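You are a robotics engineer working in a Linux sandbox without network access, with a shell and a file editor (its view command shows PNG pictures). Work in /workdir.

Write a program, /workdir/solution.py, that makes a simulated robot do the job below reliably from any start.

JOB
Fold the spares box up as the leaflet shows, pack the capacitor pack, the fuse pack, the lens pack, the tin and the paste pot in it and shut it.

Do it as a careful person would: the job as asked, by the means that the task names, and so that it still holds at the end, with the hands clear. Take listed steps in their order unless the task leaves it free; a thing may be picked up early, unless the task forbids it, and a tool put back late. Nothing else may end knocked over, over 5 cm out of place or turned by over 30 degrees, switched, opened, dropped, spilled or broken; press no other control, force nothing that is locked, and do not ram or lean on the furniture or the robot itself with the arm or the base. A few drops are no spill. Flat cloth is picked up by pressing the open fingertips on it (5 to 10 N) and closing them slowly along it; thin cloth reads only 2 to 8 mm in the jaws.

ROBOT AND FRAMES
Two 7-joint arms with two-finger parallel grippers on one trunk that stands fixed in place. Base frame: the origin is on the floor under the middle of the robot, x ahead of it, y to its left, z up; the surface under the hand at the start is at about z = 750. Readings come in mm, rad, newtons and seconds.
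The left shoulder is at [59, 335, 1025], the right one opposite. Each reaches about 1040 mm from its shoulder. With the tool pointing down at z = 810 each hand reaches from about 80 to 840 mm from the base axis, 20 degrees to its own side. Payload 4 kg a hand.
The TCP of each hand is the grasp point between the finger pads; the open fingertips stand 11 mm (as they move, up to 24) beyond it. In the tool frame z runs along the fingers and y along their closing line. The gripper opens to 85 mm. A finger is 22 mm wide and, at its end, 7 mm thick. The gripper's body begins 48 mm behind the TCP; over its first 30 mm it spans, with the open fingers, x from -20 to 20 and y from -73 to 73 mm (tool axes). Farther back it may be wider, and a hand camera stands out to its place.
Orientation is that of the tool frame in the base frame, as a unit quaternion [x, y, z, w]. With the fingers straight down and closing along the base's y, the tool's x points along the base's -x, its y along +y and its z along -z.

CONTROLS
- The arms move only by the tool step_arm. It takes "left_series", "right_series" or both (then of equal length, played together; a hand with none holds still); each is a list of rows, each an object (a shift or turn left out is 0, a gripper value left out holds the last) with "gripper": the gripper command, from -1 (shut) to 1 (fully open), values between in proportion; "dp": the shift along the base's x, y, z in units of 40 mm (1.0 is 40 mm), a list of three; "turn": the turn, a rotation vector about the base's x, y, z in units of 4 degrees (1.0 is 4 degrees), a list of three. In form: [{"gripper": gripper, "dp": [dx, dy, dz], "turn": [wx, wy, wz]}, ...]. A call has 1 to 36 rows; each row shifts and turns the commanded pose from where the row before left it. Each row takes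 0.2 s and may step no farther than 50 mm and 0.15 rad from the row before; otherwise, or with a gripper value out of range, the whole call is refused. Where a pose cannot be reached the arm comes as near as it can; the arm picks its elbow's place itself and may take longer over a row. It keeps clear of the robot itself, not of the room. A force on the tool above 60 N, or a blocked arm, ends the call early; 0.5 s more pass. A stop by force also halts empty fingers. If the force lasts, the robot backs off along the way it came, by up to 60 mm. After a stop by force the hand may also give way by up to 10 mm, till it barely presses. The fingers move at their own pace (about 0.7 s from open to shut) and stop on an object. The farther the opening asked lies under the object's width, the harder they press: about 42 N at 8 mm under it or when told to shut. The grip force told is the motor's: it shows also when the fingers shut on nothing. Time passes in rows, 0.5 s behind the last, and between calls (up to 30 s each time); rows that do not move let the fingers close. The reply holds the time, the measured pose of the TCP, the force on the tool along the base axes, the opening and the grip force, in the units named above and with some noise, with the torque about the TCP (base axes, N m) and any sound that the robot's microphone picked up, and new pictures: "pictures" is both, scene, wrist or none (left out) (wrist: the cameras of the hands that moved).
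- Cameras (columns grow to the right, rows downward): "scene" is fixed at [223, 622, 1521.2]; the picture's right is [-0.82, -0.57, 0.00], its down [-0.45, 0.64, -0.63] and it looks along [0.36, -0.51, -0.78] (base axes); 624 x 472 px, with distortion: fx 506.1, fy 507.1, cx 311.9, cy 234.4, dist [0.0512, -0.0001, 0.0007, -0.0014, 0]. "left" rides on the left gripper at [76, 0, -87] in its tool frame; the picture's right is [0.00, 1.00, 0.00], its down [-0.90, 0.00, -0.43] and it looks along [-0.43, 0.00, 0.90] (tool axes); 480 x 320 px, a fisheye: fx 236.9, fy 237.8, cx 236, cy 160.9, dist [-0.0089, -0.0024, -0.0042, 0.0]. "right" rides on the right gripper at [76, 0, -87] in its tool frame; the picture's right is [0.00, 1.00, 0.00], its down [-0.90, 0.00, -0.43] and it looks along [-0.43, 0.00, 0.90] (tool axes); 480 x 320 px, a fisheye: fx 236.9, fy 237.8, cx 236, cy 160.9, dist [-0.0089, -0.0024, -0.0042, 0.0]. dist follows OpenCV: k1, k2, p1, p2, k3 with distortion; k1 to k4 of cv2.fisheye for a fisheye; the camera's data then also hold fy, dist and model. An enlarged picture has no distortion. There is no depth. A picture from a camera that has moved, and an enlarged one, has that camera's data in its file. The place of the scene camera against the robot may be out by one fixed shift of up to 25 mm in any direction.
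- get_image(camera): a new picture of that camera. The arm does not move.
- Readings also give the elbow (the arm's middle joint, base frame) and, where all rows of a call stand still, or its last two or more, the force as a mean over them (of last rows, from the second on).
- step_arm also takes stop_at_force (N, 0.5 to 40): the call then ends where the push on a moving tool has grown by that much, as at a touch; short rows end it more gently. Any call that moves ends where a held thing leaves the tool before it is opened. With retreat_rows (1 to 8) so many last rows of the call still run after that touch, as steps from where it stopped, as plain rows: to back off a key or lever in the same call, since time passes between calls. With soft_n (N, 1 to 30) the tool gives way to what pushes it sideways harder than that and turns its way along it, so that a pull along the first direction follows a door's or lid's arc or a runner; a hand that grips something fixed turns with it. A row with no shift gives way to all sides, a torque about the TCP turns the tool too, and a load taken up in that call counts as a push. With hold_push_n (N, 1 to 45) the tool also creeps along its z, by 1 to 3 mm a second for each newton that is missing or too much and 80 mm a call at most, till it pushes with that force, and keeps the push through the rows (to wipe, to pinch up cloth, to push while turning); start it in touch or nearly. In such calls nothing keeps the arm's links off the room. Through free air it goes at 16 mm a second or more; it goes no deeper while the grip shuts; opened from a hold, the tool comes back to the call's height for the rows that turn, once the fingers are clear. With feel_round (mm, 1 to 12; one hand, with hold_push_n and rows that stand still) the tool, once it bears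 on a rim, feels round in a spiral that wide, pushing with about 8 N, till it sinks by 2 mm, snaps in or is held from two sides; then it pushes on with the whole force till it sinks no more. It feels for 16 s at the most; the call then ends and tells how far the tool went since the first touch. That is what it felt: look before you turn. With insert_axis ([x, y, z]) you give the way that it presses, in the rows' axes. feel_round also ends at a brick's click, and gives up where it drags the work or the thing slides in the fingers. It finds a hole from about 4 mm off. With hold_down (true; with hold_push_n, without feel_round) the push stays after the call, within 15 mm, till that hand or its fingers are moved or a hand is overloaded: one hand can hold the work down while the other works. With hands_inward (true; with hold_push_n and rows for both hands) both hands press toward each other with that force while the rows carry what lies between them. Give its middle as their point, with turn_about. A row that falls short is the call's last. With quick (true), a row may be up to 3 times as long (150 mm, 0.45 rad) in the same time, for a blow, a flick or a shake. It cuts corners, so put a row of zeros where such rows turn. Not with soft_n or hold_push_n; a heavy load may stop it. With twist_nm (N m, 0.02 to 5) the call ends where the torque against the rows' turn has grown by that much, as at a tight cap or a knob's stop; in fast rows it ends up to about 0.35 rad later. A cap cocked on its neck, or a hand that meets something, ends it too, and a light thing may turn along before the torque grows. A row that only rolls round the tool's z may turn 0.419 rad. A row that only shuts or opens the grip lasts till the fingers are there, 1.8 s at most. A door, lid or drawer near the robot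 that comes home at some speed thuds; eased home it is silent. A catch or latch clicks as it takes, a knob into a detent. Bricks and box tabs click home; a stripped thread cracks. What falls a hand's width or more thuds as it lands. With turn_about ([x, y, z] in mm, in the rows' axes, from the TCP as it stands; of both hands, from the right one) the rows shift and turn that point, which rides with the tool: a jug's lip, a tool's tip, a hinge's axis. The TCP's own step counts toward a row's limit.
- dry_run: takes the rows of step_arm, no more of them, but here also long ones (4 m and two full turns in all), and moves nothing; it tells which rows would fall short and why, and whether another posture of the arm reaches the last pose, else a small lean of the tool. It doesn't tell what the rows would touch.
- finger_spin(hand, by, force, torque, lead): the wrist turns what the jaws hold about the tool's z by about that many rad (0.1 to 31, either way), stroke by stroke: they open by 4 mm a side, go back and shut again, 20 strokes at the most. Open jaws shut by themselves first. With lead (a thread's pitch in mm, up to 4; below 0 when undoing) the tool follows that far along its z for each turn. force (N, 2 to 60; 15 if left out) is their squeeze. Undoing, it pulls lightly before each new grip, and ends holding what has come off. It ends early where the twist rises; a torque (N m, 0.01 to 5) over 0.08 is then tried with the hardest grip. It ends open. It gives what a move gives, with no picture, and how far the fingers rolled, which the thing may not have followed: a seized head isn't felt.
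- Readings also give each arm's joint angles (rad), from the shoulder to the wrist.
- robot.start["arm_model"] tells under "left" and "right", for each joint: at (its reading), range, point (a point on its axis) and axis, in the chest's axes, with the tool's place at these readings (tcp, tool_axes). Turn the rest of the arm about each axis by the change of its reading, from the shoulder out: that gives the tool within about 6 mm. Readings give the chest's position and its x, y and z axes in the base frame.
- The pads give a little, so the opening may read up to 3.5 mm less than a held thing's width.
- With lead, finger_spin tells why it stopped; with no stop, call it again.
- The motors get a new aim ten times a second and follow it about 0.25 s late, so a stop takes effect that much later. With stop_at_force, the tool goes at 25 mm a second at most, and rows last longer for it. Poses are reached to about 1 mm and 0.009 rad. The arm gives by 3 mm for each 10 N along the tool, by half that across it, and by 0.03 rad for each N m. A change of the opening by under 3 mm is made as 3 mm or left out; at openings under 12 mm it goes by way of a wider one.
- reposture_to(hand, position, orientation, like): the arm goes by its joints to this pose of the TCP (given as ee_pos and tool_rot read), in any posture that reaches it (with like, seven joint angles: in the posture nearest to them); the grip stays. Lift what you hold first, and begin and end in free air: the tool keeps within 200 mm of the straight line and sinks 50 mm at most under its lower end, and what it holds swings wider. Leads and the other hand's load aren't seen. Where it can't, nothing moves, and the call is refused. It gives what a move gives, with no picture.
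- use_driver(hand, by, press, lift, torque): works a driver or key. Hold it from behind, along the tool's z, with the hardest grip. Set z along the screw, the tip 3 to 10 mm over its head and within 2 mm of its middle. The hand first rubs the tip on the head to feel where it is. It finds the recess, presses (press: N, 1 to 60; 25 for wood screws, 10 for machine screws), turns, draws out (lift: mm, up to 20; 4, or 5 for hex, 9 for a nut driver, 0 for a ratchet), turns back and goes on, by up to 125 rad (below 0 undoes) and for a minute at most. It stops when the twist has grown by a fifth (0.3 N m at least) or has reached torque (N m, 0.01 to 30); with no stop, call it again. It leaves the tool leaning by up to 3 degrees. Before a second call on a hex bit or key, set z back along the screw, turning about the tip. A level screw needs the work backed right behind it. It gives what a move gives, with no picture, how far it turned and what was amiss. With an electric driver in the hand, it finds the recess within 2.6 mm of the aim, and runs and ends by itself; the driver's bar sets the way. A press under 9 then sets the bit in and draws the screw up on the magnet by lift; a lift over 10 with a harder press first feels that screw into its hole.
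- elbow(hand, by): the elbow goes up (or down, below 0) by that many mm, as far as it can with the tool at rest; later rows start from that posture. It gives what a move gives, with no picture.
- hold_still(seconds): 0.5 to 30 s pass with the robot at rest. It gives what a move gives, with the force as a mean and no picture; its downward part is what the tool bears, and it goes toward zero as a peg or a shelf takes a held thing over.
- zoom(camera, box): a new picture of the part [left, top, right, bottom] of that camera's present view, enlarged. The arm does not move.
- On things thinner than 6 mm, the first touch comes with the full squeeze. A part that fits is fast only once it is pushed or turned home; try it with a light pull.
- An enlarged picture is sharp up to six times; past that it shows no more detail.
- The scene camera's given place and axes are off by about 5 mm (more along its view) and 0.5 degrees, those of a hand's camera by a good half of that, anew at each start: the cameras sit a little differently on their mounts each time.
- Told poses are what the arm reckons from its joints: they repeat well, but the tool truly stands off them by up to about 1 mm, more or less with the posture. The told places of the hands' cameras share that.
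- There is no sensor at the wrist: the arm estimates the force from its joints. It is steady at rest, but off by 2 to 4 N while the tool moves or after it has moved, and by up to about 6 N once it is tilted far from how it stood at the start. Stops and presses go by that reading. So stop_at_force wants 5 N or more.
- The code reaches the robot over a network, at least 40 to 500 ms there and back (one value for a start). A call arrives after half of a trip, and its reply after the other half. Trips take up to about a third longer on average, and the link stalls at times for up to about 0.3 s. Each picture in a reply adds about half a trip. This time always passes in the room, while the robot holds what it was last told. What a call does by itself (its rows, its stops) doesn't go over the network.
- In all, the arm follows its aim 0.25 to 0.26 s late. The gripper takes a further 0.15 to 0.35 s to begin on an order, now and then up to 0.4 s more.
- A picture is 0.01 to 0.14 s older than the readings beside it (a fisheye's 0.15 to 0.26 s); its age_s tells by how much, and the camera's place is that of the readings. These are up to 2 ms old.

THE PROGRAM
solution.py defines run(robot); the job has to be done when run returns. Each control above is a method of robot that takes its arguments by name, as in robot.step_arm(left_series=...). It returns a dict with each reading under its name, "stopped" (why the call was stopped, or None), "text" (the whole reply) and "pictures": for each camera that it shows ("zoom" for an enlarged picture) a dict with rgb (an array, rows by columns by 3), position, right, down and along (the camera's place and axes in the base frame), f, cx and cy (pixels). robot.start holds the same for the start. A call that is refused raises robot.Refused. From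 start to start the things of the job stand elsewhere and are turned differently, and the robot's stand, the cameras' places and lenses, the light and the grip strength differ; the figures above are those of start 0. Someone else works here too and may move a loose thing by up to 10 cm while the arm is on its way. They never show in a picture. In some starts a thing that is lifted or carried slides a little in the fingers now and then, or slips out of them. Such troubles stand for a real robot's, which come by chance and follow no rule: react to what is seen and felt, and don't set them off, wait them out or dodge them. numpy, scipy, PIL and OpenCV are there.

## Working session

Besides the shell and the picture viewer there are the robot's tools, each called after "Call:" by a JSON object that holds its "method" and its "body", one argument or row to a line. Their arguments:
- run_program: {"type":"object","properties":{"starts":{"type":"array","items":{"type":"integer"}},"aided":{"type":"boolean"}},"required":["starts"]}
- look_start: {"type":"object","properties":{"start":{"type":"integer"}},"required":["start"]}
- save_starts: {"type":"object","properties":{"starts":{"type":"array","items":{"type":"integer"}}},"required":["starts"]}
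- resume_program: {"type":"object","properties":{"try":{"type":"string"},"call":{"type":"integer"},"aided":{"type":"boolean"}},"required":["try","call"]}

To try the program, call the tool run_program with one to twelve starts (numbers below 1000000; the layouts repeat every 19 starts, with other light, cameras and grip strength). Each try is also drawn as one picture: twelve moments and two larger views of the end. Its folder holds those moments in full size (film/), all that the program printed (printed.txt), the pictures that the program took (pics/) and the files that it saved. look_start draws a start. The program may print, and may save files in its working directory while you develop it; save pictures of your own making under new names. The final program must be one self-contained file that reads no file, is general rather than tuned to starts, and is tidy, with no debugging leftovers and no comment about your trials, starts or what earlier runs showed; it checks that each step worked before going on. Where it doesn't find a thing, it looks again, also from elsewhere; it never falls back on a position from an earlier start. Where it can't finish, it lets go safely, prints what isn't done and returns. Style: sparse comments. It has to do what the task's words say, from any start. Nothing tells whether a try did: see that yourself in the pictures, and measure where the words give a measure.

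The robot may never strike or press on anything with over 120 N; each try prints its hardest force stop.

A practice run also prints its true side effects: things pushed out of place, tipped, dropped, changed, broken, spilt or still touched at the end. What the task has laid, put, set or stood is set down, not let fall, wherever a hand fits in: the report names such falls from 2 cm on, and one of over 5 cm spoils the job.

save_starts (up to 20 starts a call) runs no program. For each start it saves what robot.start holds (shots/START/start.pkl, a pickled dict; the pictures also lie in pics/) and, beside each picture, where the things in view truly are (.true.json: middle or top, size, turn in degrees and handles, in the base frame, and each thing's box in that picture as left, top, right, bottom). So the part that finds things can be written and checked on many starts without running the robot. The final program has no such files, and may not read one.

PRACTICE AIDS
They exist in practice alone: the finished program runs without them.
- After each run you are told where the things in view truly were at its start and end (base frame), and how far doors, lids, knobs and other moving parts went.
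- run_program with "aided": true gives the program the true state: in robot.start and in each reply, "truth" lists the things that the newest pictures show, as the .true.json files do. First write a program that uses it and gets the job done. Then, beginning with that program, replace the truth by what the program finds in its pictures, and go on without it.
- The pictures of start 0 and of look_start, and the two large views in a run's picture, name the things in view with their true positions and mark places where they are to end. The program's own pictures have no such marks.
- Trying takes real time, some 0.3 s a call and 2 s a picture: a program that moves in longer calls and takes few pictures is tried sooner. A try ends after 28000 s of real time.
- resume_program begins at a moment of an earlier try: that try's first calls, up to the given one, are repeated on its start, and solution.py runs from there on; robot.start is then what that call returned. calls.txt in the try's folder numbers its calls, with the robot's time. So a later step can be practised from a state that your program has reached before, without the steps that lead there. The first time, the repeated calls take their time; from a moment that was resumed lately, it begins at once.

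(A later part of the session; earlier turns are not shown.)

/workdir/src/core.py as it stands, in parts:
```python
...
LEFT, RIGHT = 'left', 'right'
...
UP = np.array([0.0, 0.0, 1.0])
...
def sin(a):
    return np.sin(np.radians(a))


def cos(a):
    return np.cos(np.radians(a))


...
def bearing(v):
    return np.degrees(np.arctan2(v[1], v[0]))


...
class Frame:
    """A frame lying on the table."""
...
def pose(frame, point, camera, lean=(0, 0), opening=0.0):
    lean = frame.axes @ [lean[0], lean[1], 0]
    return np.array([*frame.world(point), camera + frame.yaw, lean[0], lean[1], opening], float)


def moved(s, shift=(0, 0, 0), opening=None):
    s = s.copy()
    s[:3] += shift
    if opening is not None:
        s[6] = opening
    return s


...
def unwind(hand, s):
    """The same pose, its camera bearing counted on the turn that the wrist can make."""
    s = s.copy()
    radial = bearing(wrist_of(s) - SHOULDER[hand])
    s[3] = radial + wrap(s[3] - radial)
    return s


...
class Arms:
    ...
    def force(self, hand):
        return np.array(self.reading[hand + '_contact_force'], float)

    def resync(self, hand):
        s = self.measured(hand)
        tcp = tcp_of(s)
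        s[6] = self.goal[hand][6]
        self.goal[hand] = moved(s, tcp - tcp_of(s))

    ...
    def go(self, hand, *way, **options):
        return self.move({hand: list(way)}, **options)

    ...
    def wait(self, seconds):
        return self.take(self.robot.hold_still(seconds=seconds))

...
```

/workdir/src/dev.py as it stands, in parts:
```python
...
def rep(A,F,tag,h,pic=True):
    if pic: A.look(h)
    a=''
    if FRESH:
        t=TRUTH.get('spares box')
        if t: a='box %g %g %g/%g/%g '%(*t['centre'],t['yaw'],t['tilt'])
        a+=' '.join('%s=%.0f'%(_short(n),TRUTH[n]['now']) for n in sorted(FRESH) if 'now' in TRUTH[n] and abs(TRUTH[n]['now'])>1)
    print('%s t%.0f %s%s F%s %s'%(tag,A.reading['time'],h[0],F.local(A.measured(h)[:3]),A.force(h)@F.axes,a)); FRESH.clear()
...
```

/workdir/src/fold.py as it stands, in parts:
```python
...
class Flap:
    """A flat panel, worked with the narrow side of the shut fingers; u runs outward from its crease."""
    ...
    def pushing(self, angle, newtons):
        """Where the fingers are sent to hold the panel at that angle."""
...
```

```bash
cd /workdir; cat src/core.py src/dev.py src/fold.py
```

```text
import re

import cv2
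import numpy as np
from scipy.spatial.transform import Rotation

LEFT, RIGHT = 'left', 'right'
HANDS = (LEFT, RIGHT)
OTHER = {LEFT: RIGHT, RIGHT: LEFT}
TABLE = 750.0
UP = np.array([0.0, 0.0, 1.0])
DOWN = Rotation.from_quat([1, 0, 0, 0])
SHOULDER = {LEFT: np.array([59.0, 335.0, 1025.0]), RIGHT: np.array([59.0, -335.0, 1025.0])}
UPPER_ARM, FOREARM, WRIST_TO_TCP = 420.8, 314.4, 309.5


class Trouble(Exception):
    pass


def sin(a):
    return np.sin(np.radians(a))


def cos(a):
    return np.cos(np.radians(a))


def heading(a):
    return np.array([cos(a), sin(a), 0.0])


def bearing(v):
    return np.degrees(np.arctan2(v[1], v[0]))


def wrap(a):
    return (a + 180) % 360 - 180


def turn_z(a):
    return Rotation.from_euler('z', a, degrees=True)


class Frame:
    """A frame lying on the table."""

    def __init__(self, x, y, yaw):
        self.origin = np.array([x, y, TABLE], float)
        self.yaw = float(yaw)
        self.axes = turn_z(yaw).as_matrix()

    def world(self, q):
        return self.origin + np.asarray(q, float) @ self.axes.T

    def local(self, p):
        return (np.asarray(p, float) - self.origin) @ self.axes


WORLD = Frame(0, 0, 0)

# A hand pose is [fingertip x, y, z, bearing of its camera, lean of the hand along x, y, opening].


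def tip_length(opening):
    return np.sqrt(57.5 ** 2 - (opening / 2 - 5.5) ** 2) - 33


def rotation_of(s):
    return Rotation.from_rotvec(np.radians([-s[5], s[4], 0])) * turn_z(s[3]) * DOWN


def tcp_of(s):
    return s[:3] - rotation_of(s).apply([0, 0, tip_length(s[6])])


def pose(frame, point, camera, lean=(0, 0), opening=0.0):
    lean = frame.axes @ [lean[0], lean[1], 0]
    return np.array([*frame.world(point), camera + frame.yaw, lean[0], lean[1], opening], float)


def moved(s, shift=(0, 0, 0), opening=None):
    s = s.copy()
    s[:3] += shift
    if opening is not None:
        s[6] = opening
    return s


def wrist_of(s):
    return tcp_of(s) - rotation_of(s).apply([0, 0, WRIST_TO_TCP])


def unwind(hand, s):
    """The same pose, its camera bearing counted on the turn that the wrist can make."""
    s = s.copy()
    radial = bearing(wrist_of(s) - SHOULDER[hand])
    s[3] = radial + wrap(s[3] - radial)
    return s


def rows_between(a, b, speed, spin):
    turn = abs(b[3] - a[3]) + np.linalg.norm(b[4:6] - a[4:6])
    return max(1, int(np.ceil(max(np.linalg.norm(tcp_of(b) - tcp_of(a)) / speed, turn / spin) - 1e-6)))


def posture(hand, s):
    """Joint angles in degrees and the elbow's place, with the elbow straight up."""
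    d = wrist_of(s) - SHOULDER[hand]
    span = np.clip(np.linalg.norm(d), 120, UPPER_ARM + FOREARM - 0.1)
    bend = np.degrees(np.arccos((span ** 2 - UPPER_ARM ** 2 - FOREARM ** 2) / (2 * UPPER_ARM * FOREARM)))
    tilt = np.degrees(np.arctan2(np.hypot(d[0], d[1]), d[2]) - np.arctan2(FOREARM * sin(bend), UPPER_ARM + FOREARM * cos(bend)))
    forearm = Rotation.from_euler('ZY', [bearing(d), tilt + bend], degrees=True)
    wrist = (forearm.inv() * rotation_of(s) * turn_z(180)).as_euler('ZYZ', degrees=True)
    elbow = SHOULDER[hand] + UPPER_ARM * (heading(bearing(d)) * sin(tilt) + UP * cos(tilt))
    return np.array([-bearing(d), tilt, 0, bend, *wrist]), elbow


class Arms:
    def __init__(self, robot):
        self.robot = robot
        self.reading = robot.start
        self.goal = {}
        for hand in HANDS:
            s = self.measured(hand, 0)
            roll = np.degrees(self.reading[hand + '_joint angles'][6])
            self.goal[hand] = self.measured(hand, bearing(wrist_of(s) - SHOULDER[hand]) - roll)

    def take(self, reply):
        if 'left_ee_pos' in reply:
            self.reading = reply
        return reply

    def measured(self, hand, near=None):
        near = self.goal[hand][3] if near is None else near
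        rot = Rotation.from_quat(self.reading[hand + '_tool_rot'])
        opening = float(np.clip(self.opening(hand), 0, 85))
        up = -rot.apply(UP)
        side = np.hypot(up[0], up[1])
        lean = up[:2] / max(side, 1e-9) * np.degrees(np.arctan2(side, up[2]))
        upright = Rotation.from_rotvec(np.radians([lean[1], -lean[0], 0])) * rot
        camera = near + wrap(bearing(upright.apply([1, 0, 0])) - near)
        tip = np.array(self.reading[hand + '_ee_pos']) - up * tip_length(opening)
        return np.array([*tip, camera, *lean, opening])

    def opening(self, hand):
        return self.reading[hand + '_grip_width']

    def force(self, hand):
        return np.array(self.reading[hand + '_contact_force'], float)

    def resync(self, hand):
        s = self.measured(hand)
        tcp = tcp_of(s)
        s[6] = self.goal[hand][6]
        self.goal[hand] = moved(s, tcp - tcp_of(s))

    def move(self, ways, speed=40, spin=7.5, pictures=None, **options):
        """Takes each hand through its list of poses; speed in mm and spin in degrees a row."""
        count = max(len(way) for way in ways.values())
        ways = {h: [unwind(h, s) for s in way + way[-1:] * (count - len(way))] for h, way in ways.items()}
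        self.fell_short = False
        done = 0
        for _ in range(30):
            paths = {h: [self.goal[h]] for h in ways}
            rows = 0
            while done < count and rows < 36:
                left = max(rows_between(paths[h][-1], ways[h][done], speed, spin) for h in ways)
                for h, path in paths.items():
                    path.append(path[-1] + (ways[h][done] - path[-1]) / left)
                rows += 1
                done += left == 1
            series = {h + '_series': self.rows(path) for h, path in paths.items()}
            if pictures and done == count:
                series['pictures'] = pictures
            reply = self.take(self.robot.step_arm(**series, **options))
            for h, path in paths.items():
                self.goal[h] = path[-1]
                short = re.search(h + r' hand[^\n]*short', reply['text'])
                self.fell_short |= bool(short)
                if reply['stopped'] or short:
                    self.resync(h)
            if reply['stopped'] or done == count:
                break
        return reply

    @staticmethod
    def rows(path):
        rows = []
        for a, b in zip(path, path[1:]):
            rows.append({'dp': list((tcp_of(b) - tcp_of(a)) / 40),
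                         'turn': list(np.degrees((rotation_of(b) * rotation_of(a).inv()).as_rotvec()) / 4),
                         'gripper': float(np.clip(b[6] / 42.5 - 1, -1, 1))})
        return rows

    def go(self, hand, *way, **options):
        return self.move({hand: list(way)}, **options)

    def travel(self, targets, height=90):
        """Up, across and down."""
        ways = {}
        for h, target in targets.items():
            here = self.goal[h]
            ways[h] = [moved(here, UP * max(0, TABLE + height - here[2])), moved(target, UP * max(0, TABLE + height - target[2])), target]
        return self.move(ways)

    def reposture(self, hand, s):
        s = unwind(hand, s)
        self.take(self.robot.reposture_to(hand=hand, position=list(tcp_of(s)), orientation=list(rotation_of(s).as_quat()),
                                          like=list(np.radians(posture(hand, s)[0]))))
        self.goal[hand][3] = s[3]
        self.resync(hand)

    def wait(self, seconds):
        return self.take(self.robot.hold_still(seconds=seconds))

    def look(self, camera):
        return self.take(self.robot.get_image(camera=camera))['pictures'][camera]

np.set_printoptions(precision=1,suppress=True,linewidth=200)
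TRUTH={}; FRESH=[]
LOG=open('log.txt','w')
_take=Arms.take
def _note(r):
    if r.get('pictures'):
        for t in r.get('truth') or []:
            n=t['name'].replace('spares box ',''); TRUTH[n]=t
            if n not in FRESH: FRESH.append(n)
def _take2(self,r):
    _take(self,r); _note(r)
    extra=[l for l in r['text'].split('\n') if not re.match(r'(time|left_|right_|chest|stops so|(left|right) joints allow)',l) and 'changed by as much' not in l and 'picture' not in l.lower() and l!='taken']
    if extra: print('  note t%.0f:'%self.reading['time'],extra)
    LOG.write('t%.1f '%self.reading['time']+' | '.join('%s F%s j%s'%(self.measured(h),self.force(h),np.round(np.degrees(self.reading[h+'_joint angles'])).astype(int)) for h in HANDS)+'\n'); LOG.flush()
    return r
Arms.take=_take2
def _short(n): return ''.join(x[0] for x in n.split()[:-1]).upper()+n.split()[-1]
def rep(A,F,tag,h,pic=True):
    if pic: A.look(h)
    a=''
    if FRESH:
        t=TRUTH.get('spares box')
        if t: a='box %g %g %g/%g/%g '%(*t['centre'],t['yaw'],t['tilt'])
        a+=' '.join('%s=%.0f'%(_short(n),TRUTH[n]['now']) for n in sorted(FRESH) if 'now' in TRUTH[n] and abs(TRUTH[n]['now'])>1)
    print('%s t%.0f %s%s F%s %s'%(tag,A.reading['time'],h[0],F.local(A.measured(h)[:3]),A.force(h)@F.axes,a)); FRESH.clear()
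def true_frame(robot=None):
    if robot is not None: _note(robot.start)
    t=TRUTH['spares box']; c=np.array(t['centre'][:2],float); yaw=t['yaw']
    return Frame(c[0],c[1],yaw)


GIVE = 0.6  # mm that a fingertip yields sideways for each newton


class Holder:
    """A shut hand that presses the card on the table, leaning out of the other hand's way."""

    def __init__(self, arms, hand):
        self.arms, self.hand = arms, hand

    @staticmethod
    def at(frame, spot, away, z=3.0, lean=25):
        s = pose(frame, (*spot, z), away, lean * heading(away))
        return moved(s, -rotation_of(s).apply([11, 0, 0]))

    def land(self, target, newtons):
        self.bias = self.arms.force(self.hand)
        self.arms.go(self.hand, moved(target, 3 * UP), moved(target, -2 * UP), moved(target, -0.3 * newtons * UP), speed=6)
        self.press(newtons)

    def press(self, newtons):
        for _ in range(3):
            excess = self.arms.force(self.hand) - self.bias - newtons * UP
            if np.abs(excess).max() < 4:
                break
            self.arms.go(self.hand, moved(self.arms.goal[self.hand], excess * [0.5, 0.5, 0.42]), speed=5)


class Flap:
    """A flat panel, worked with the narrow side of the shut fingers; u runs outward from its crease."""

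    def __init__(self, frame, crease, out, length, camera):
        self.frame, self.crease, self.out, self.length, self.camera = frame, np.array([*crease, 0.0]), heading(out), length, camera

    def at(self, u, z):
        return pose(self.frame, self.crease + self.out * (u + 11) + z * UP, self.camera)

    def finger(self, s):
        q = self.frame.local(s[:3]) - self.crease
        return q @ self.out - 11, q[2]

    def pushing(self, angle, newtons):
        """Where the fingers are sent to hold the panel at that angle."""
        radius = self.length if angle <= 90 else self.length - 12
        u = radius * cos(angle) + 1.5 * sin(angle)
        z = 1.5 + radius * sin(angle) - 1.5 * cos(angle)
        if angle <= 90:
            z = np.clip(z - 9, 0.5, self.length - 12)
        return self.at(u - GIVE * newtons * (1 if angle < 90 else sin(angle)), z + 0.3 * newtons * min(0, cos(angle)))


def break_crease(arms, hand, flap, depth, radius=None, top=38):
    """Presses on the flat panel's edge and draws it up by friction. The edge stays a little raised."""
    L = flap.length
    radius = radius or L
    free = arms.force(hand)
    arms.go(hand, flap.at(L + 6, 4), flap.at(L + 6, -2.5), speed=5)
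    floor = max(flap.finger(arms.measured(hand))[1], -1.5) - 0.5
    arms.go(hand, flap.at(L + 4, floor), flap.at(L - 6, floor), speed=3.5)
    edge = flap.finger(arms.measured(hand))[0]
    print('  floor %.1f edge %.1f push %.1f' % (floor, edge - L, (arms.force(hand) - free) @ flap.frame.axes @ flap.out))
    way = [flap.at(edge - radius + (radius - depth) * cos(a) - 3 * sin(a), floor + (radius - 0.5 * depth) * sin(a)) for a in np.linspace(0, top, 11)]
    arms.go(hand, way[0], *way, speed=4)
    push = (arms.force(hand) - free) @ flap.frame.axes @ flap.out
    rep(arms, flap.frame, 'kick %.1f' % push, hand, DEBUG)
    z = flap.finger(way[-1])[1]
    arms.go(hand, flap.at(L + 4, z), flap.at(L + 7, z - 6), flap.at(L + 6, 2), speed=12)
    rep(arms, flap.frame, 'back', hand, DEBUG)
    return push > 7


def bend(arms, hand, flap, angle, newtons, seconds=0):
    way = [flap.pushing(a, newtons) for a in np.linspace(12, angle, int(angle / 9))]
    arms.go(hand, *way, speed=9)
    rep(arms, flap.frame, 'over', hand, DEBUG)
    if seconds:
        arms.wait(seconds)
    back = [flap.pushing(a, 0) for a in np.linspace(angle, 0.45 * angle, 5)]
    arms.go(hand, *back, moved(back[-1], flap.frame.axes @ flap.out * 5 + 25 * UP), speed=20)
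    rep(arms, flap.frame, 'rest', hand, DEBUG)


def ear_pose(frame, side, end, angle, camera, radius=36, gap=0.0, z=14):
    """The shut fingers against the outer face of an ear; side is its sign in x, end its sign in y."""
    along = np.array([-side * sin(angle), end * cos(angle), 0])
    normal = np.array([side * cos(angle), end * sin(angle), 0])
    reach = 11 * abs(normal @ heading(camera)) + 7 * abs(normal @ heading(camera + 90))
    hinge = np.array([side * 105, end * 68, z])
    return pose(frame, hinge + radius * along + (1.5 + reach + gap) * normal, camera)


def fold_ear(arms, hand, frame, side, end, camera, angle=155):
    arms.travel({hand: ear_pose(frame, side, end, 0, camera, gap=18)}, 65)
    arms.go(hand, *[ear_pose(frame, side, end, a, camera) for a in np.linspace(0, angle, 14)], speed=13)
    rep(arms, frame, 'ear over', hand, DEBUG)
    back = [ear_pose(frame, side, end, a, camera) for a in np.linspace(angle, 65, 5)]
    arms.go(hand, *back, moved(back[-1], 50 * UP), speed=25)
    rep(arms, frame, 'ear rest', hand, DEBUG)


def roll_pose(frame, y, z, opening, camera):
    """The pad of the finger on the lid's side stands at y."""
    return pose(frame, (0, y - opening / 2, z), camera, opening=opening)


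ROLL_UP = [(-174, 2, 0), (-166, 6, 0), (-158, 19, 0), (-146, 29, 0), (-133, 37, 0), (-118, 46, 0), (-98, 56, 20), (-78, 61, 50), (-58, 61, 50), (-45, 57, 50)]
ROLL_DOWN = [(-43, 48, 50), (-42, 36, 50), (-42, 32, 33), (-48, 22, 26), (-56, 16, 18), (-68, 14, 0)]
```

```bash
cd /workdir; cat exp/f3.py; echo ------; cat exp/f5.py; echo -----; cat exp/f4.py; cat mk.sh; cat tmp/sheet.py
```

```text
DEBUG=True
def run(robot):
    A=Arms(robot); F=true_frame(robot)
    A.reposture(RIGHT,pose(WORLD,(420,-200,250),0,opening=85))
    f=Flap(F,(-101.5,20),180,45,0)
    H=Holder(A,RIGHT); hp=H.at(F,(30,-25),-45)
    A.travel({LEFT:f.at(51,12),RIGHT:moved(hp,10*UP)})
    H.land(hp,35)
    break_crease(A,LEFT,f,12)
    bend(A,LEFT,f,135,6,5)
    f=Flap(F,(101.5,-20),0,45,180)
    H=Holder(A,LEFT); hp=H.at(F,(-30,25),110)
    A.travel({RIGHT:f.at(51,12),LEFT:moved(hp,10*UP)})
    H.land(hp,35)
    break_crease(A,RIGHT,f,12)
    bend(A,RIGHT,f,135,6,5)
    fold_ear(A,RIGHT,F,1,-1,90)
    fold_ear(A,RIGHT,F,-1,-1,90)
    f=Flap(F,(0,-71.5),-90,93.5,90)
    A.travel({RIGHT:f.at(99.5,12)},65)
    H.press(35)
    break_crease(A,RIGHT,f,11,radius=43,top=55)
    A.go(RIGHT,roll_pose(F,-180,4,0,0))
    for part in (ROLL_UP[:4],ROLL_UP[4:6],ROLL_UP[6:8],ROLL_UP[8:],ROLL_DOWN[:2],ROLL_DOWN[2:4],ROLL_DOWN[4:5],ROLL_DOWN[5:]):
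        A.go(RIGHT,*[roll_pose(F,*q,0) for q in part],speed=6); rep(A,F,'roll %s w%.1f'%(part[-1],A.opening(RIGHT)),RIGHT)
    A.go(RIGHT,moved(A.goal[RIGHT],opening=30)); rep(A,F,'open',RIGHT)
    A.look('scene'); rep(A,F,'end',LEFT)
------
DEBUG=True
def jaws(F,a,b,x=0):
    a,b=np.array(a,float),np.array(b,float); d=b-a; c=(a+b)/2
    return pose(F,(x,*c),0,(0,-bearing(d)),np.linalg.norm(d))
def run(robot):
    A=Arms(robot); F=Frame(425.0,140.2,-33.5)
    def W(y,z,x=0): return pose(F,(x,y,z),0)
    X=-96.2-11
    A.travel({RIGHT:W(-154,10,X-6)},65)
    free=A.force(RIGHT)
    A.go(RIGHT,W(-154,4,X-6),W(-154,-2.5,X-6),speed=5); floor=F.local(A.measured(RIGHT)[:3])[2]-0.5
    A.go(RIGHT,W(-154,floor,X-4),W(-154,floor,X+5),speed=3.5); rep(A,F,'feel',RIGHT,0); e=F.local(A.measured(RIGHT)[:3])[0]
    arc=lambda a: W(-71.5-3-79.5*cos(a),floor+79.5*sin(a),e+8)
    A.go(RIGHT,*[arc(a) for a in (0,0,5,10,15,20,25,30)],speed=4); rep(A,F,'30',RIGHT)
    A.go(RIGHT,*[arc(a) for a in range(40,81,10)],speed=10); rep(A,F,'80',RIGHT)
    A.go(RIGHT,moved(arc(80),F.axes@[-20,0,0]),speed=10); rep(A,F,'off',RIGHT)
    A.go(RIGHT,W(-165,80,X-12),W(-165,55),W(-140,55),W(-110,62),W(-82,65),speed=25); rep(A,F,'up',RIGHT)
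    A.go(RIGHT,W(-62,66),W(-52,64),speed=6); rep(A,F,'c2',RIGHT)
    A.go(RIGHT,W(-44,57),W(-40,46),speed=6); rep(A,F,'flat',RIGHT)
    A.go(RIGHT,W(-40,34),speed=6); rep(A,F,'c3',RIGHT)
    A.go(RIGHT,W(-44,26),speed=6); rep(A,F,'c3b',RIGHT)
    A.wait(2)
    A.go(RIGHT,W(-36,45),W(-36,70),W(-50,100),speed=15); rep(A,F,'rest',RIGHT)
-----
DEBUG=True
def run(robot):
    A=Arms(robot); F=Frame(425.5,140.7,-33.3)
    def W(y,z,lean=0,x=35): return pose(F,(x,y,z),0,(0,-lean))
    def Hh(y,z,x=-25): return pose(F,(x,y,z),0,(0,30))
    A.go(RIGHT,A.goal[RIGHT],W(-180,4,x=0))
    P=lambda u,z,*a,**k: W(-71.5-u-7,z,*a,**k)
    A.go(RIGHT,*[P(u,z,x=0) for u,z in ((93,1),(84,6),(74,15),(62,19),(48,20))],speed=8); rep(A,F,'up',RIGHT)
    A.go(RIGHT,*[P(u,z,x=0) for u,z in ((41,26),(35,33),(27,39))],speed=8); rep(A,F,'up',RIGHT)
    A.go(RIGHT,P(18,45,8,10),P(9,50,16,20),P(1,57,24,30),P(-12,58,30),speed=8); rep(A,F,'up',RIGHT)
    A.go(RIGHT,W(-51,53,30),W(-48,44,30),speed=6); rep(A,F,'top',RIGHT)
    if A.force(RIGHT)[2]<4: return
    A.go(LEFT,moved(A.goal[LEFT],25*UP)); A.resync(LEFT)
    A.go(LEFT,Hh(0,62),Hh(-43,58)); rep(A,F,'over',LEFT)
    A.go(LEFT,Hh(-43,41),speed=6); rep(A,F,'on',LEFT)
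    A.go(RIGHT,W(-52,62,30),W(-95,62,35),W(-92,36,35,-25),speed=15); rep(A,F,'out',RIGHT)
    A.go(RIGHT,W(-75,34,35,-25),speed=6); rep(A,F,'back',RIGHT)
    for y,z,yw in ((-44,30,-74),(-50,22,-73),(-58,17,-71),(-66,15,-69)):
        A.move({LEFT:[Hh(y,z)],RIGHT:[W(yw,34,35,-25)]},speed=4); rep(A,F,'down',LEFT); rep(A,F,'    ',RIGHT)
    A.move({LEFT:[Hh(-30,20),Hh(-20,80)],RIGHT:[W(-100,34,35,-25),W(-110,80,35,-25)]},speed=8); rep(A,F,'free',LEFT); rep(A,F,'    ',RIGHT)
#!/bin/bash
cat "$@" > /workdir/solution.py; python3 -m py_compile /workdir/solution.py
import sys,glob,cv2,numpy as np,os
# sheet.py run [pattern] [cols] [first] [last]
d=sorted(glob.glob('runs/*'))[-1] if sys.argv[1]=='-' else glob.glob('runs/%03d_*'%int(sys.argv[1]))[0]
pat=sys.argv[2] if len(sys.argv)>2 else '*'
cols=int(sys.argv[3]) if len(sys.argv)>3 else 3
fs=[f for f in sorted(glob.glob(d+'/pics/*.png')) if any(p=='*' or p in os.path.basename(f) for p in pat.split(',')) and not os.path.basename(f).startswith('000')]
if len(sys.argv)>4: fs=fs[int(sys.argv[4]):int(sys.argv[5]) if len(sys.argv)>5 else None]
W=int(os.environ.get('W',480)); H=W*3//4
ims=[]
for f in fs:
    im=cv2.imread(f); s=min(W/im.shape[1],H/im.shape[0]); im=cv2.resize(im,None,fx=s,fy=s,interpolation=cv2.INTER_AREA if s<1 else cv2.INTER_CUBIC)
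    o=np.zeros((H,W,3),np.uint8); o[:im.shape[0],:im.shape[1]]=im[:H,:W]
    cv2.putText(o,os.path.basename(f)[:-4],(3,14),0,0.5,(0,255,255),1); ims.append(o)
while len(ims)%cols: ims.append(ims[0]*0)
cv2.imwrite('tmp/a.png',np.vstack([np.hstack(ims[i:i+cols]) for i in range(0,len(ims),cols)]))
print(d,len(fs))
```

```bash
cd /workdir; cat runs/024_start9/printed.txt | cut -c1-260; python3 tmp/sheet.py 24 '*' 3; ls pics start0/pics; cat runs/021_start9/calls.txt | head -45 | cut -c1-150
```

```text
feel t92 r[-108.4 -154.4    0.1] F[-8.8  0.6 -0.3] 
30 t96 r[-105.5 -146.1   37.2] F[-7.9 -1.8 -2.1] box 426 140 752/-33/0 Fwall=24 Iwall=4 LBear=-1 LFear=75 Lside=74 RFear=81 Rside=70 Wtop=5
80 t99 r[-105.9  -91.    78.5] F[-7.5 -4.7  4.4] box 427 140 752/-33/0 Fwall=72 Iwall=5 LBear=-1 LFear=83 Lside=73 RFear=82 Rside=70 Wtop=6
off t100 r[-120.7  -89.1   77.7] F[-1.4 -1.   1.5] box 427 140 752/-33/0 Fwall=32 LBear=-1 LFear=75 Lside=73 RFear=81 Rside=70
up t104 r[  0.2 -83.1  65.2] F[-1.5 -0.1  0.9] box 427 140 752/-33/0 Fwall=32 LBear=-1 LFear=75 Lside=73 RFear=81 Rside=70
c2 t106 r[  0.5 -52.1  64.1] F[0.2 0.7 0.3] box 427 140 752/-33/0 Fwall=32 LBear=-1 LFear=75 Lside=73 RFear=81 Rside=70
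flat t107 r[  0.3 -40.7  46.6] F[-2.1  0.4  0.8] box 427 140 752/-33/0 Fwall=32 LBear=-1 LFear=75 Lside=73 RFear=81 Rside=70
c3 t108 r[  0.7 -40.2  33.7] F[-1.6  0.1  0.7] box 427 140 752/-33/0 Fwall=32 LBear=-1 LFear=75 Lside=73 RFear=81 Rside=70
c3b t109 r[  0.8 -44.5  26.1] F[-1.8  0.   2. ] box 427 140 752/-33/0 Fwall=32 LBear=-1 LFear=75 Lside=73 RFear=81 Rside=70
rest t114 r[ -0.  -50.4 100.4] F[-0.9 -1.3  0.8] box 427 140 752/-33/0 Fwall=32 LBear=-1 LFear=75 Lside=73 RFear=81 Rside=70
runs/024_start9 10
pics:

start0/pics:
000_left.json
000_left.png
000_right.json
000_right.png
000_scene.json
000_scene.png
1 7.1 s reposture_to
2 12.5 s step_arm
3 14.1 s step_arm
4 15.1 s step_arm
5 15.9 s step_arm
6 17.3 s step_arm
7 18.7 s step_arm
8 21.9 s step_arm
9 22.0 s get_image
10 23.9 s step_arm
11 24.0 s get_image
12 27.9 s step_arm
13 28.0 s get_image
14 33.7 s hold_still
15 35.7 s step_arm
16 35.8 s get_image
17 43.7 s step_arm
18 44.9 s step_arm
19 46.5 s step_arm
20 47.3 s step_arm
21 48.8 s step_arm
22 50.3 s step_arm
23 53.5 s step_arm
24 53.6 s get_image
25 55.5 s step_arm
26 55.6 s get_image
27 59.4 s step_arm
28 59.5 s get_image
29 65.2 s hold_still
30 67.2 s step_arm
31 67.3 s get_image
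32 71.0 s step_arm
33 74.8 s step_arm
34 74.9 s get_image
35 77.2 s step_arm
36 77.3 s get_image
37 79.7 s step_arm
38 83.3 s step_arm
39 83.5 s get_image
40 85.7 s step_arm
41 85.8 s get_image
42 87.7 s step_arm
43 89.1 s step_arm
44 90.5 s step_arm
45 93.7 s step_arm
```

View /workdir/tmp/a.png

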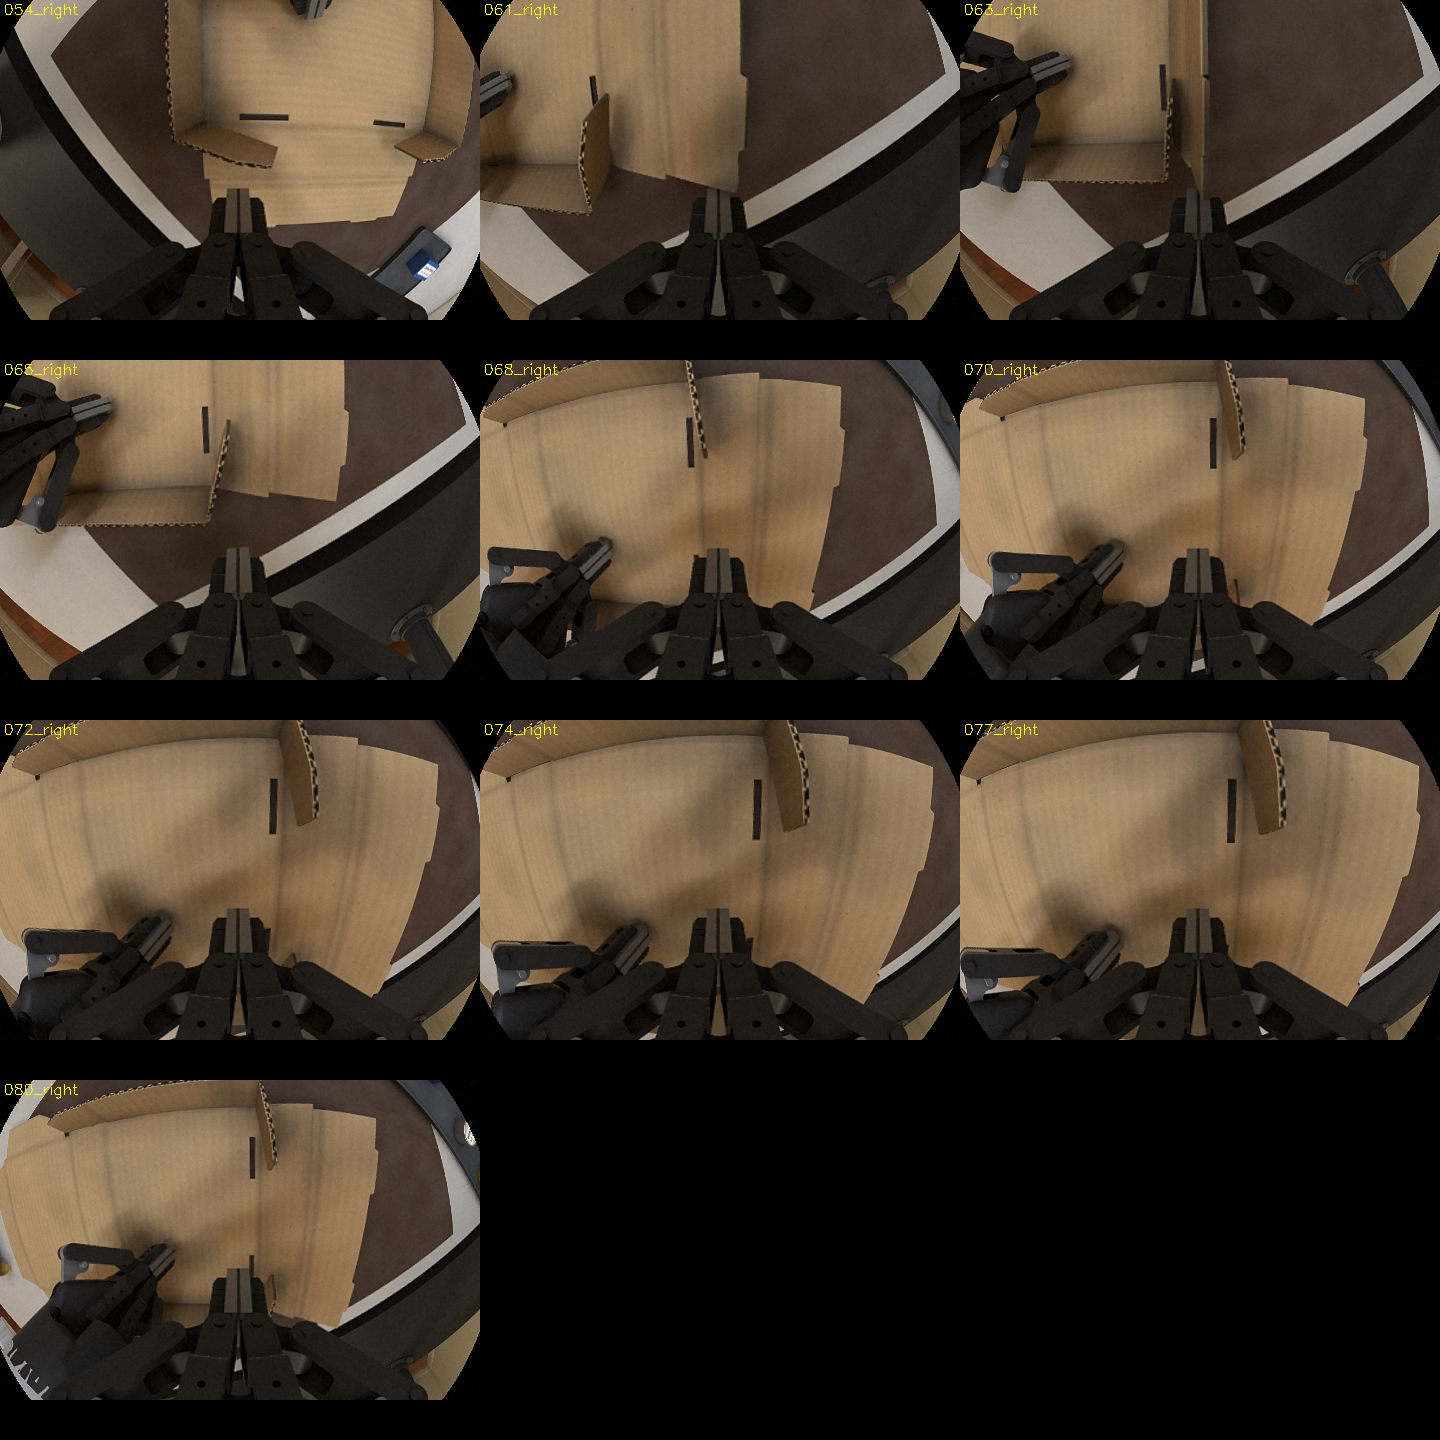

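```bash
cd /workdir; sed -n '53,70p' runs/024_start9/calls.txt | tr '\n' ';'; cat > exp/f6.py <<'E'
DEBUG=True
def jaws(F,a,b,x=0):
    a,b=np.array(a,float),np.array(b,float); d=b-a; c=(a+b)/2
    return pose(F,(x,*c),0,(0,-bearing(d)),np.linalg.norm(d))
def run(robot):
    A=Arms(robot); F=Frame(426.5,140.2,-33.4)
    A.resync(RIGHT)
    def W(y,z,x=0): return pose(F,(x,y,z),0)
    arc=lambda a,dz=10: W(-71.5-93.5*cos(a)-1.5*sin(a)-7+1,1.5+93.5*sin(a)-dz)
    A.go(RIGHT,W(-175,80,-120),W(-178,60),W(-175,30),speed=35)
    A.go(RIGHT,*[arc(a) for a in (25,32,40,48,56)],*[arc(a,dz) for a,dz in ((64,13),(72,18),(80,24))],W(-82,66),speed=10); rep(A,F,'up',RIGHT)
    A.go(RIGHT,W(-72,66),speed=6); rep(A,F,'c2',RIGHT)
    A.go(RIGHT,W(-62,66),W(-52,64),speed=6); rep(A,F,'c2',RIGHT)
    A.go(RIGHT,W(-44,57),W(-40,46),speed=6); rep(A,F,'flat',RIGHT)
    A.go(RIGHT,W(-38,34),speed=6); rep(A,F,'c3',RIGHT)
    A.go(RIGHT,W(-40,24),speed=6); rep(A,F,'c3b',RIGHT)
    A.wait(2)
    A.go(RIGHT,W(-36,45),W(-36,70),W(-50,100),speed=15); rep(A,F,'rest',RIGHT)
E
./mk.sh src/core.py src/dev.py src/fold.py exp/f6.py
```

```text
53 105.5 s step_arm;54 105.6 s get_image;55 107.1 s step_arm;56 107.2 s get_image;57 108.2 s step_arm;58 108.3 s get_image;59 109.4 s step_arm;60 109.5 s get_image;61 112.2 s hold_still;62 114.4 s step_arm;63 114.5 s get_image;
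```

```bash
cd /workdir; sed -n '41,54p' runs/024_start9/calls.txt | tr '\n' ';'
```

```text
41 85.8 s get_image;42 89.7 s step_arm;43 91.1 s step_arm;44 92.5 s step_arm;45 95.9 s step_arm;46 96.0 s get_image;47 98.7 s step_arm;48 98.8 s get_image;49 99.9 s step_arm;50 100.0 s get_image;51 103.5 s step_arm;52 103.6 s get_image;53 105.5 s step_arm;54 105.6 s get_image;
```

Call:
{"method": "resume_program", "body": {
  "try": "024_start9",
  "call": 50,
  "aided": true
}}

```text
start 9: the program ran to its end; ended at 125 s after 18 calls; force stops 0; side effects: spares is still touched; picture: runs/025_start9/film.png
truly, at the start (base frame, mm): spares box middle [425.0, 140.0, 752.0], turned -33.0 degrees; capacitor pack middle [446.0, -188.0, 767.0], turned -65.0 degrees; spares box inside top [426.0, 142.0, 753.0], turned -33.0 degrees; fuse pack middle [281.0, -240.0, 764.0], turned -58.0 degrees; lens pack middle [386.0, -255.0, 765.0], turned -67.0 degrees; tin middle [354.0, -196.0, 764.0], turned -56.0 degrees; paste pot middle [314.0, -301.0, 766.0], turned -56.0 degrees; spares box front wall middle [373.0, 62.0, 752.0], turned to -0.0 degrees (shut 90.0, open 0.0); spares box wall top middle [358.0, 40.0, 752.0], turned to -0.0 degrees (shut 90.0, open 0.0); spares box inner wall middle [344.0, 19.0, 752.0], turned to 0.0 degrees (shut 90.0, open 0.0); spares box right front ear middle [475.0, -9.0, 752.0], turned to -0.0 degrees (shut 90.0, open 0.0); spares box left front ear middle [268.0, 128.0, 752.0], turned to 0.0 degrees (shut 90.0, open 0.0); spares box right side middle [528.0, 72.0, 752.0], turned to -0.0 degrees (shut 90.0, open 0.0); spares box left side middle [321.0, 209.0, 752.0], turned to 0.0 degrees (shut 90.0, open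 0.0); spares box back wall middle [477.0, 219.0, 752.0], turned to -0.0 degrees (shut 90.0, open 0.0); black parts tray middle [371.0, -227.0, 755.0], turned -62.0 degrees
truly, at the end (base frame, mm): spares box middle [427.0, 140.0, 752.0], turned -33.0 degrees; capacitor pack middle [446.0, -188.0, 767.0], turned -65.0 degrees; spares box inside top [428.0, 142.0, 753.0], turned -33.0 degrees; fuse pack middle [281.0, -240.0, 764.0], turned -58.0 degrees; lens pack middle [386.0, -255.0, 765.0], turned -67.0 degrees; tin middle [354.0, -196.0, 764.0], turned -56.0 degrees; paste pot middle [314.0, -301.0, 766.0], turned -56.0 degrees; spares box inner wall middle [386.0, 77.0, 819.0], turned to 1.5 degrees (shut 90.0, open 0.0); spares box back wall middle [478.0, 219.0, 752.0], turned to 0.3 degrees (shut 90.0, open 0.0); spares box left side middle [333.0, 201.0, 772.0], turned to 63.0 degrees (shut 90.0, open 0.0); spares box wall top middle [380.0, 67.0, 796.0], turned to 49.0 degrees (shut 90.0, open 0.0); spares box left back ear middle [383.0, 280.0, 771.0], turned to -1.3 degrees (shut 90.0, open 0.0); spares box left front ear middle [319.0, 133.0, 784.0], turned to 98.1 degrees (shut 90.0, open 0.0); spares box front wall middle [383.0, 73.0, 773.0], turned to 67.5 degrees (shut 90.0, open 0.0); spares box right front ear middle [466.0, 39.0, 785.0], turned to 98.1 degrees (shut 90.0, open 0.0); spares box right side middle [521.0, 79.0, 771.0], turned to 61.4 degrees (shut 90.0, open 0.0)
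truly, parts that move: spares box front wall turns from 90 (shut) to 0 (open) degrees: -0 at the start, -0 to 119.3 on the way, 67.5 at the end; spares box wall top turns from 90 (shut) to 0 (open) degrees: -0 at the start, -0 to 90 on the way, 49 at the end; spares box inner wall turns from 90 (shut) to 0 (open) degrees: 0 at the start, 0 to 11 on the way, 1.5 at the end; spares box right front ear turns from 90 (shut) to 0 (open) degrees: -0 at the start, -0 to 169.4 on the way, 98.1 at the end; spares box left front ear turns from 90 (shut) to 0 (open) degrees: 0 at the start, 0 to 169.4 on the way, 98.1 at the end; spares box right side turns from 90 (shut) to 0 (open) degrees: -0 at the start, -0 to 69.8 on the way, 61.4 at the end; spares box left side turns from 90 (shut) to 0 (open) degrees: 0 at the start, 0 to 74.2 on the way, 63 at the end; spares box back wall turns from 90 (shut) to 0 (open) degrees: -0 at the start, -0 to 0.3 on the way, 0.3 at the end
  note t104: ["right hand out of reach, approached as far as the arm can: row 16 (row 16: the arm would meet the robot's body; short by 2.0 mm and 0.122 rad)"]
  note t105: ["right hand out of reach, approached as far as the arm can: row 1 (row 1: the arm would meet the robot's body; short by 2.0 mm and 0.122 rad)"]
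up t113 r[  0.1 -83.1  66.9] F[-0.8 -0.9  0.6] box 427 140 752/-33/0 Fwall=88 Iwall=5 LBear=-1 LFear=89 Lside=72 RFear=89 Rside=70 Wtop=6
c2 t114 r[  0.1 -73.7  66.1] F[-1.3 -2.5 -0.5] box 427 140 752/-33/0 Fwall=95 Iwall=5 LBear=-1 LFear=106 Lside=72 RFear=104 Rside=70 Wtop=6
c2 t116 r[  0.1 -55.3  63.9] F[-0.3 -5.5  0.6] box 427 140 752/-33/0 Fwall=105 Iwall=9 LBear=-1 LFear=147 Lside=68 RFear=146 Rside=68 Wtop=12
flat t117 r[  0.1 -41.5  50.2] F[-0.7 -5.1  7.1] box 427 140 752/-33/0 Fwall=109 Iwall=11 LBear=-1 LFear=152 Lside=64 RFear=152 Rside=64 Wtop=49
c3 t118 r[  0.  -37.   42.1] F[-0.5 -3.8 12.9] box 427 140 752/-33/0 Fwall=112 Iwall=7 LBear=-1 LFear=160 Lside=60 RFear=160 Rside=60 Wtop=72
c3b t120 r[ -0.2 -34.5  35.2] F[-1.3  1.9 16.3] box 427 140 752/-33/0 Fwall=118 Iwall=5 LBear=-1 LFear=168 Lside=54 RFear=168 Rside=54 Wtop=89
rest t124 r[ -0.1 -49.9 100.8] F[ 0.2 -0.7 -0.2] box 427 140 752/-33/0 Fwall=68 Iwall=2 LBear=-1 LFear=98 Lside=63 RFear=98 Rside=61 Wtop=49
```

```bash
cd /workdir; python3 tmp/sheet.py 25 '*' 3 -7; tail -20 runs/025_start9/calls.txt | tr '\n' ';'
```

```text
runs/025_start9 7
49 99.9 s step_arm;50 100.0 s get_image;51 103.9 s step_arm;52 104.8 s step_arm;53 108.6 s step_arm;54 112.8 s step_arm;55 112.9 s get_image;56 114.0 s step_arm;57 114.1 s get_image;58 115.5 s step_arm;59 115.6 s get_image;60 117.1 s step_arm;61 117.2 s get_image;62 118.5 s step_arm;63 118.6 s get_image;64 119.7 s step_arm;65 119.8 s get_image;66 122.5 s hold_still;67 124.5 s step_arm;68 124.6 s get_image;
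```

View /workdir/tmp/a.png

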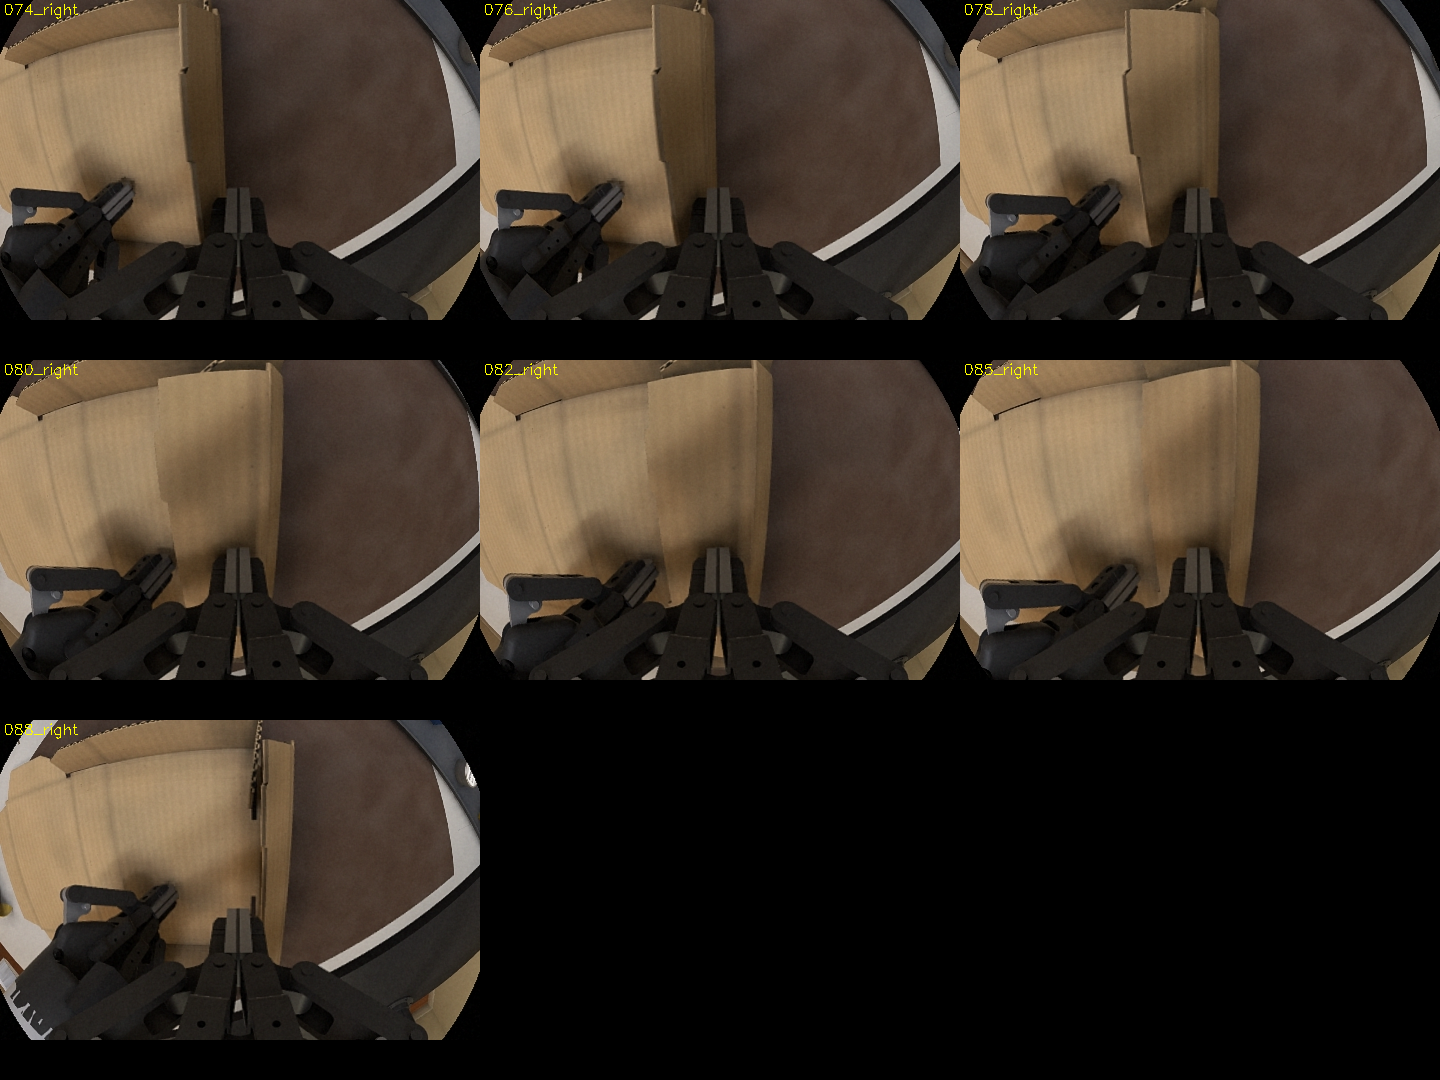

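```bash
cd /workdir
cat > exp/f7.py <<'E'
DEBUG=True
def run(robot):
    A=Arms(robot); F=Frame(425.0,140.2,-33.5)
    f=Flap(F,(-101.5,20),180,45,0)
    A.goal[LEFT]=unwind(LEFT,f.pushing(135,6))
    for a,n in ((142,9),(150,13),(158,18),(165,24),(170,30)):
        A.go(LEFT,f.pushing(a,n),speed=4); rep(A,F,'over %d'%a,LEFT)
        if np.linalg.norm(A.force(LEFT))>35: break
    A.wait(4); rep(A,F,'held',LEFT)
    back = [f.pushing(a, 0) for a in np.linspace(a, 60, 5)]
    A.go(LEFT, *back, moved(back[-1], F.axes @ f.out * 5 + 25 * UP), speed=20)
    rep(A,F,'rest',LEFT); A.wait(10); rep(A,F,'rest',LEFT)
E
./mk.sh src/core.py src/dev.py src/fold.py exp/f7.py
```

```text
(no output)
```

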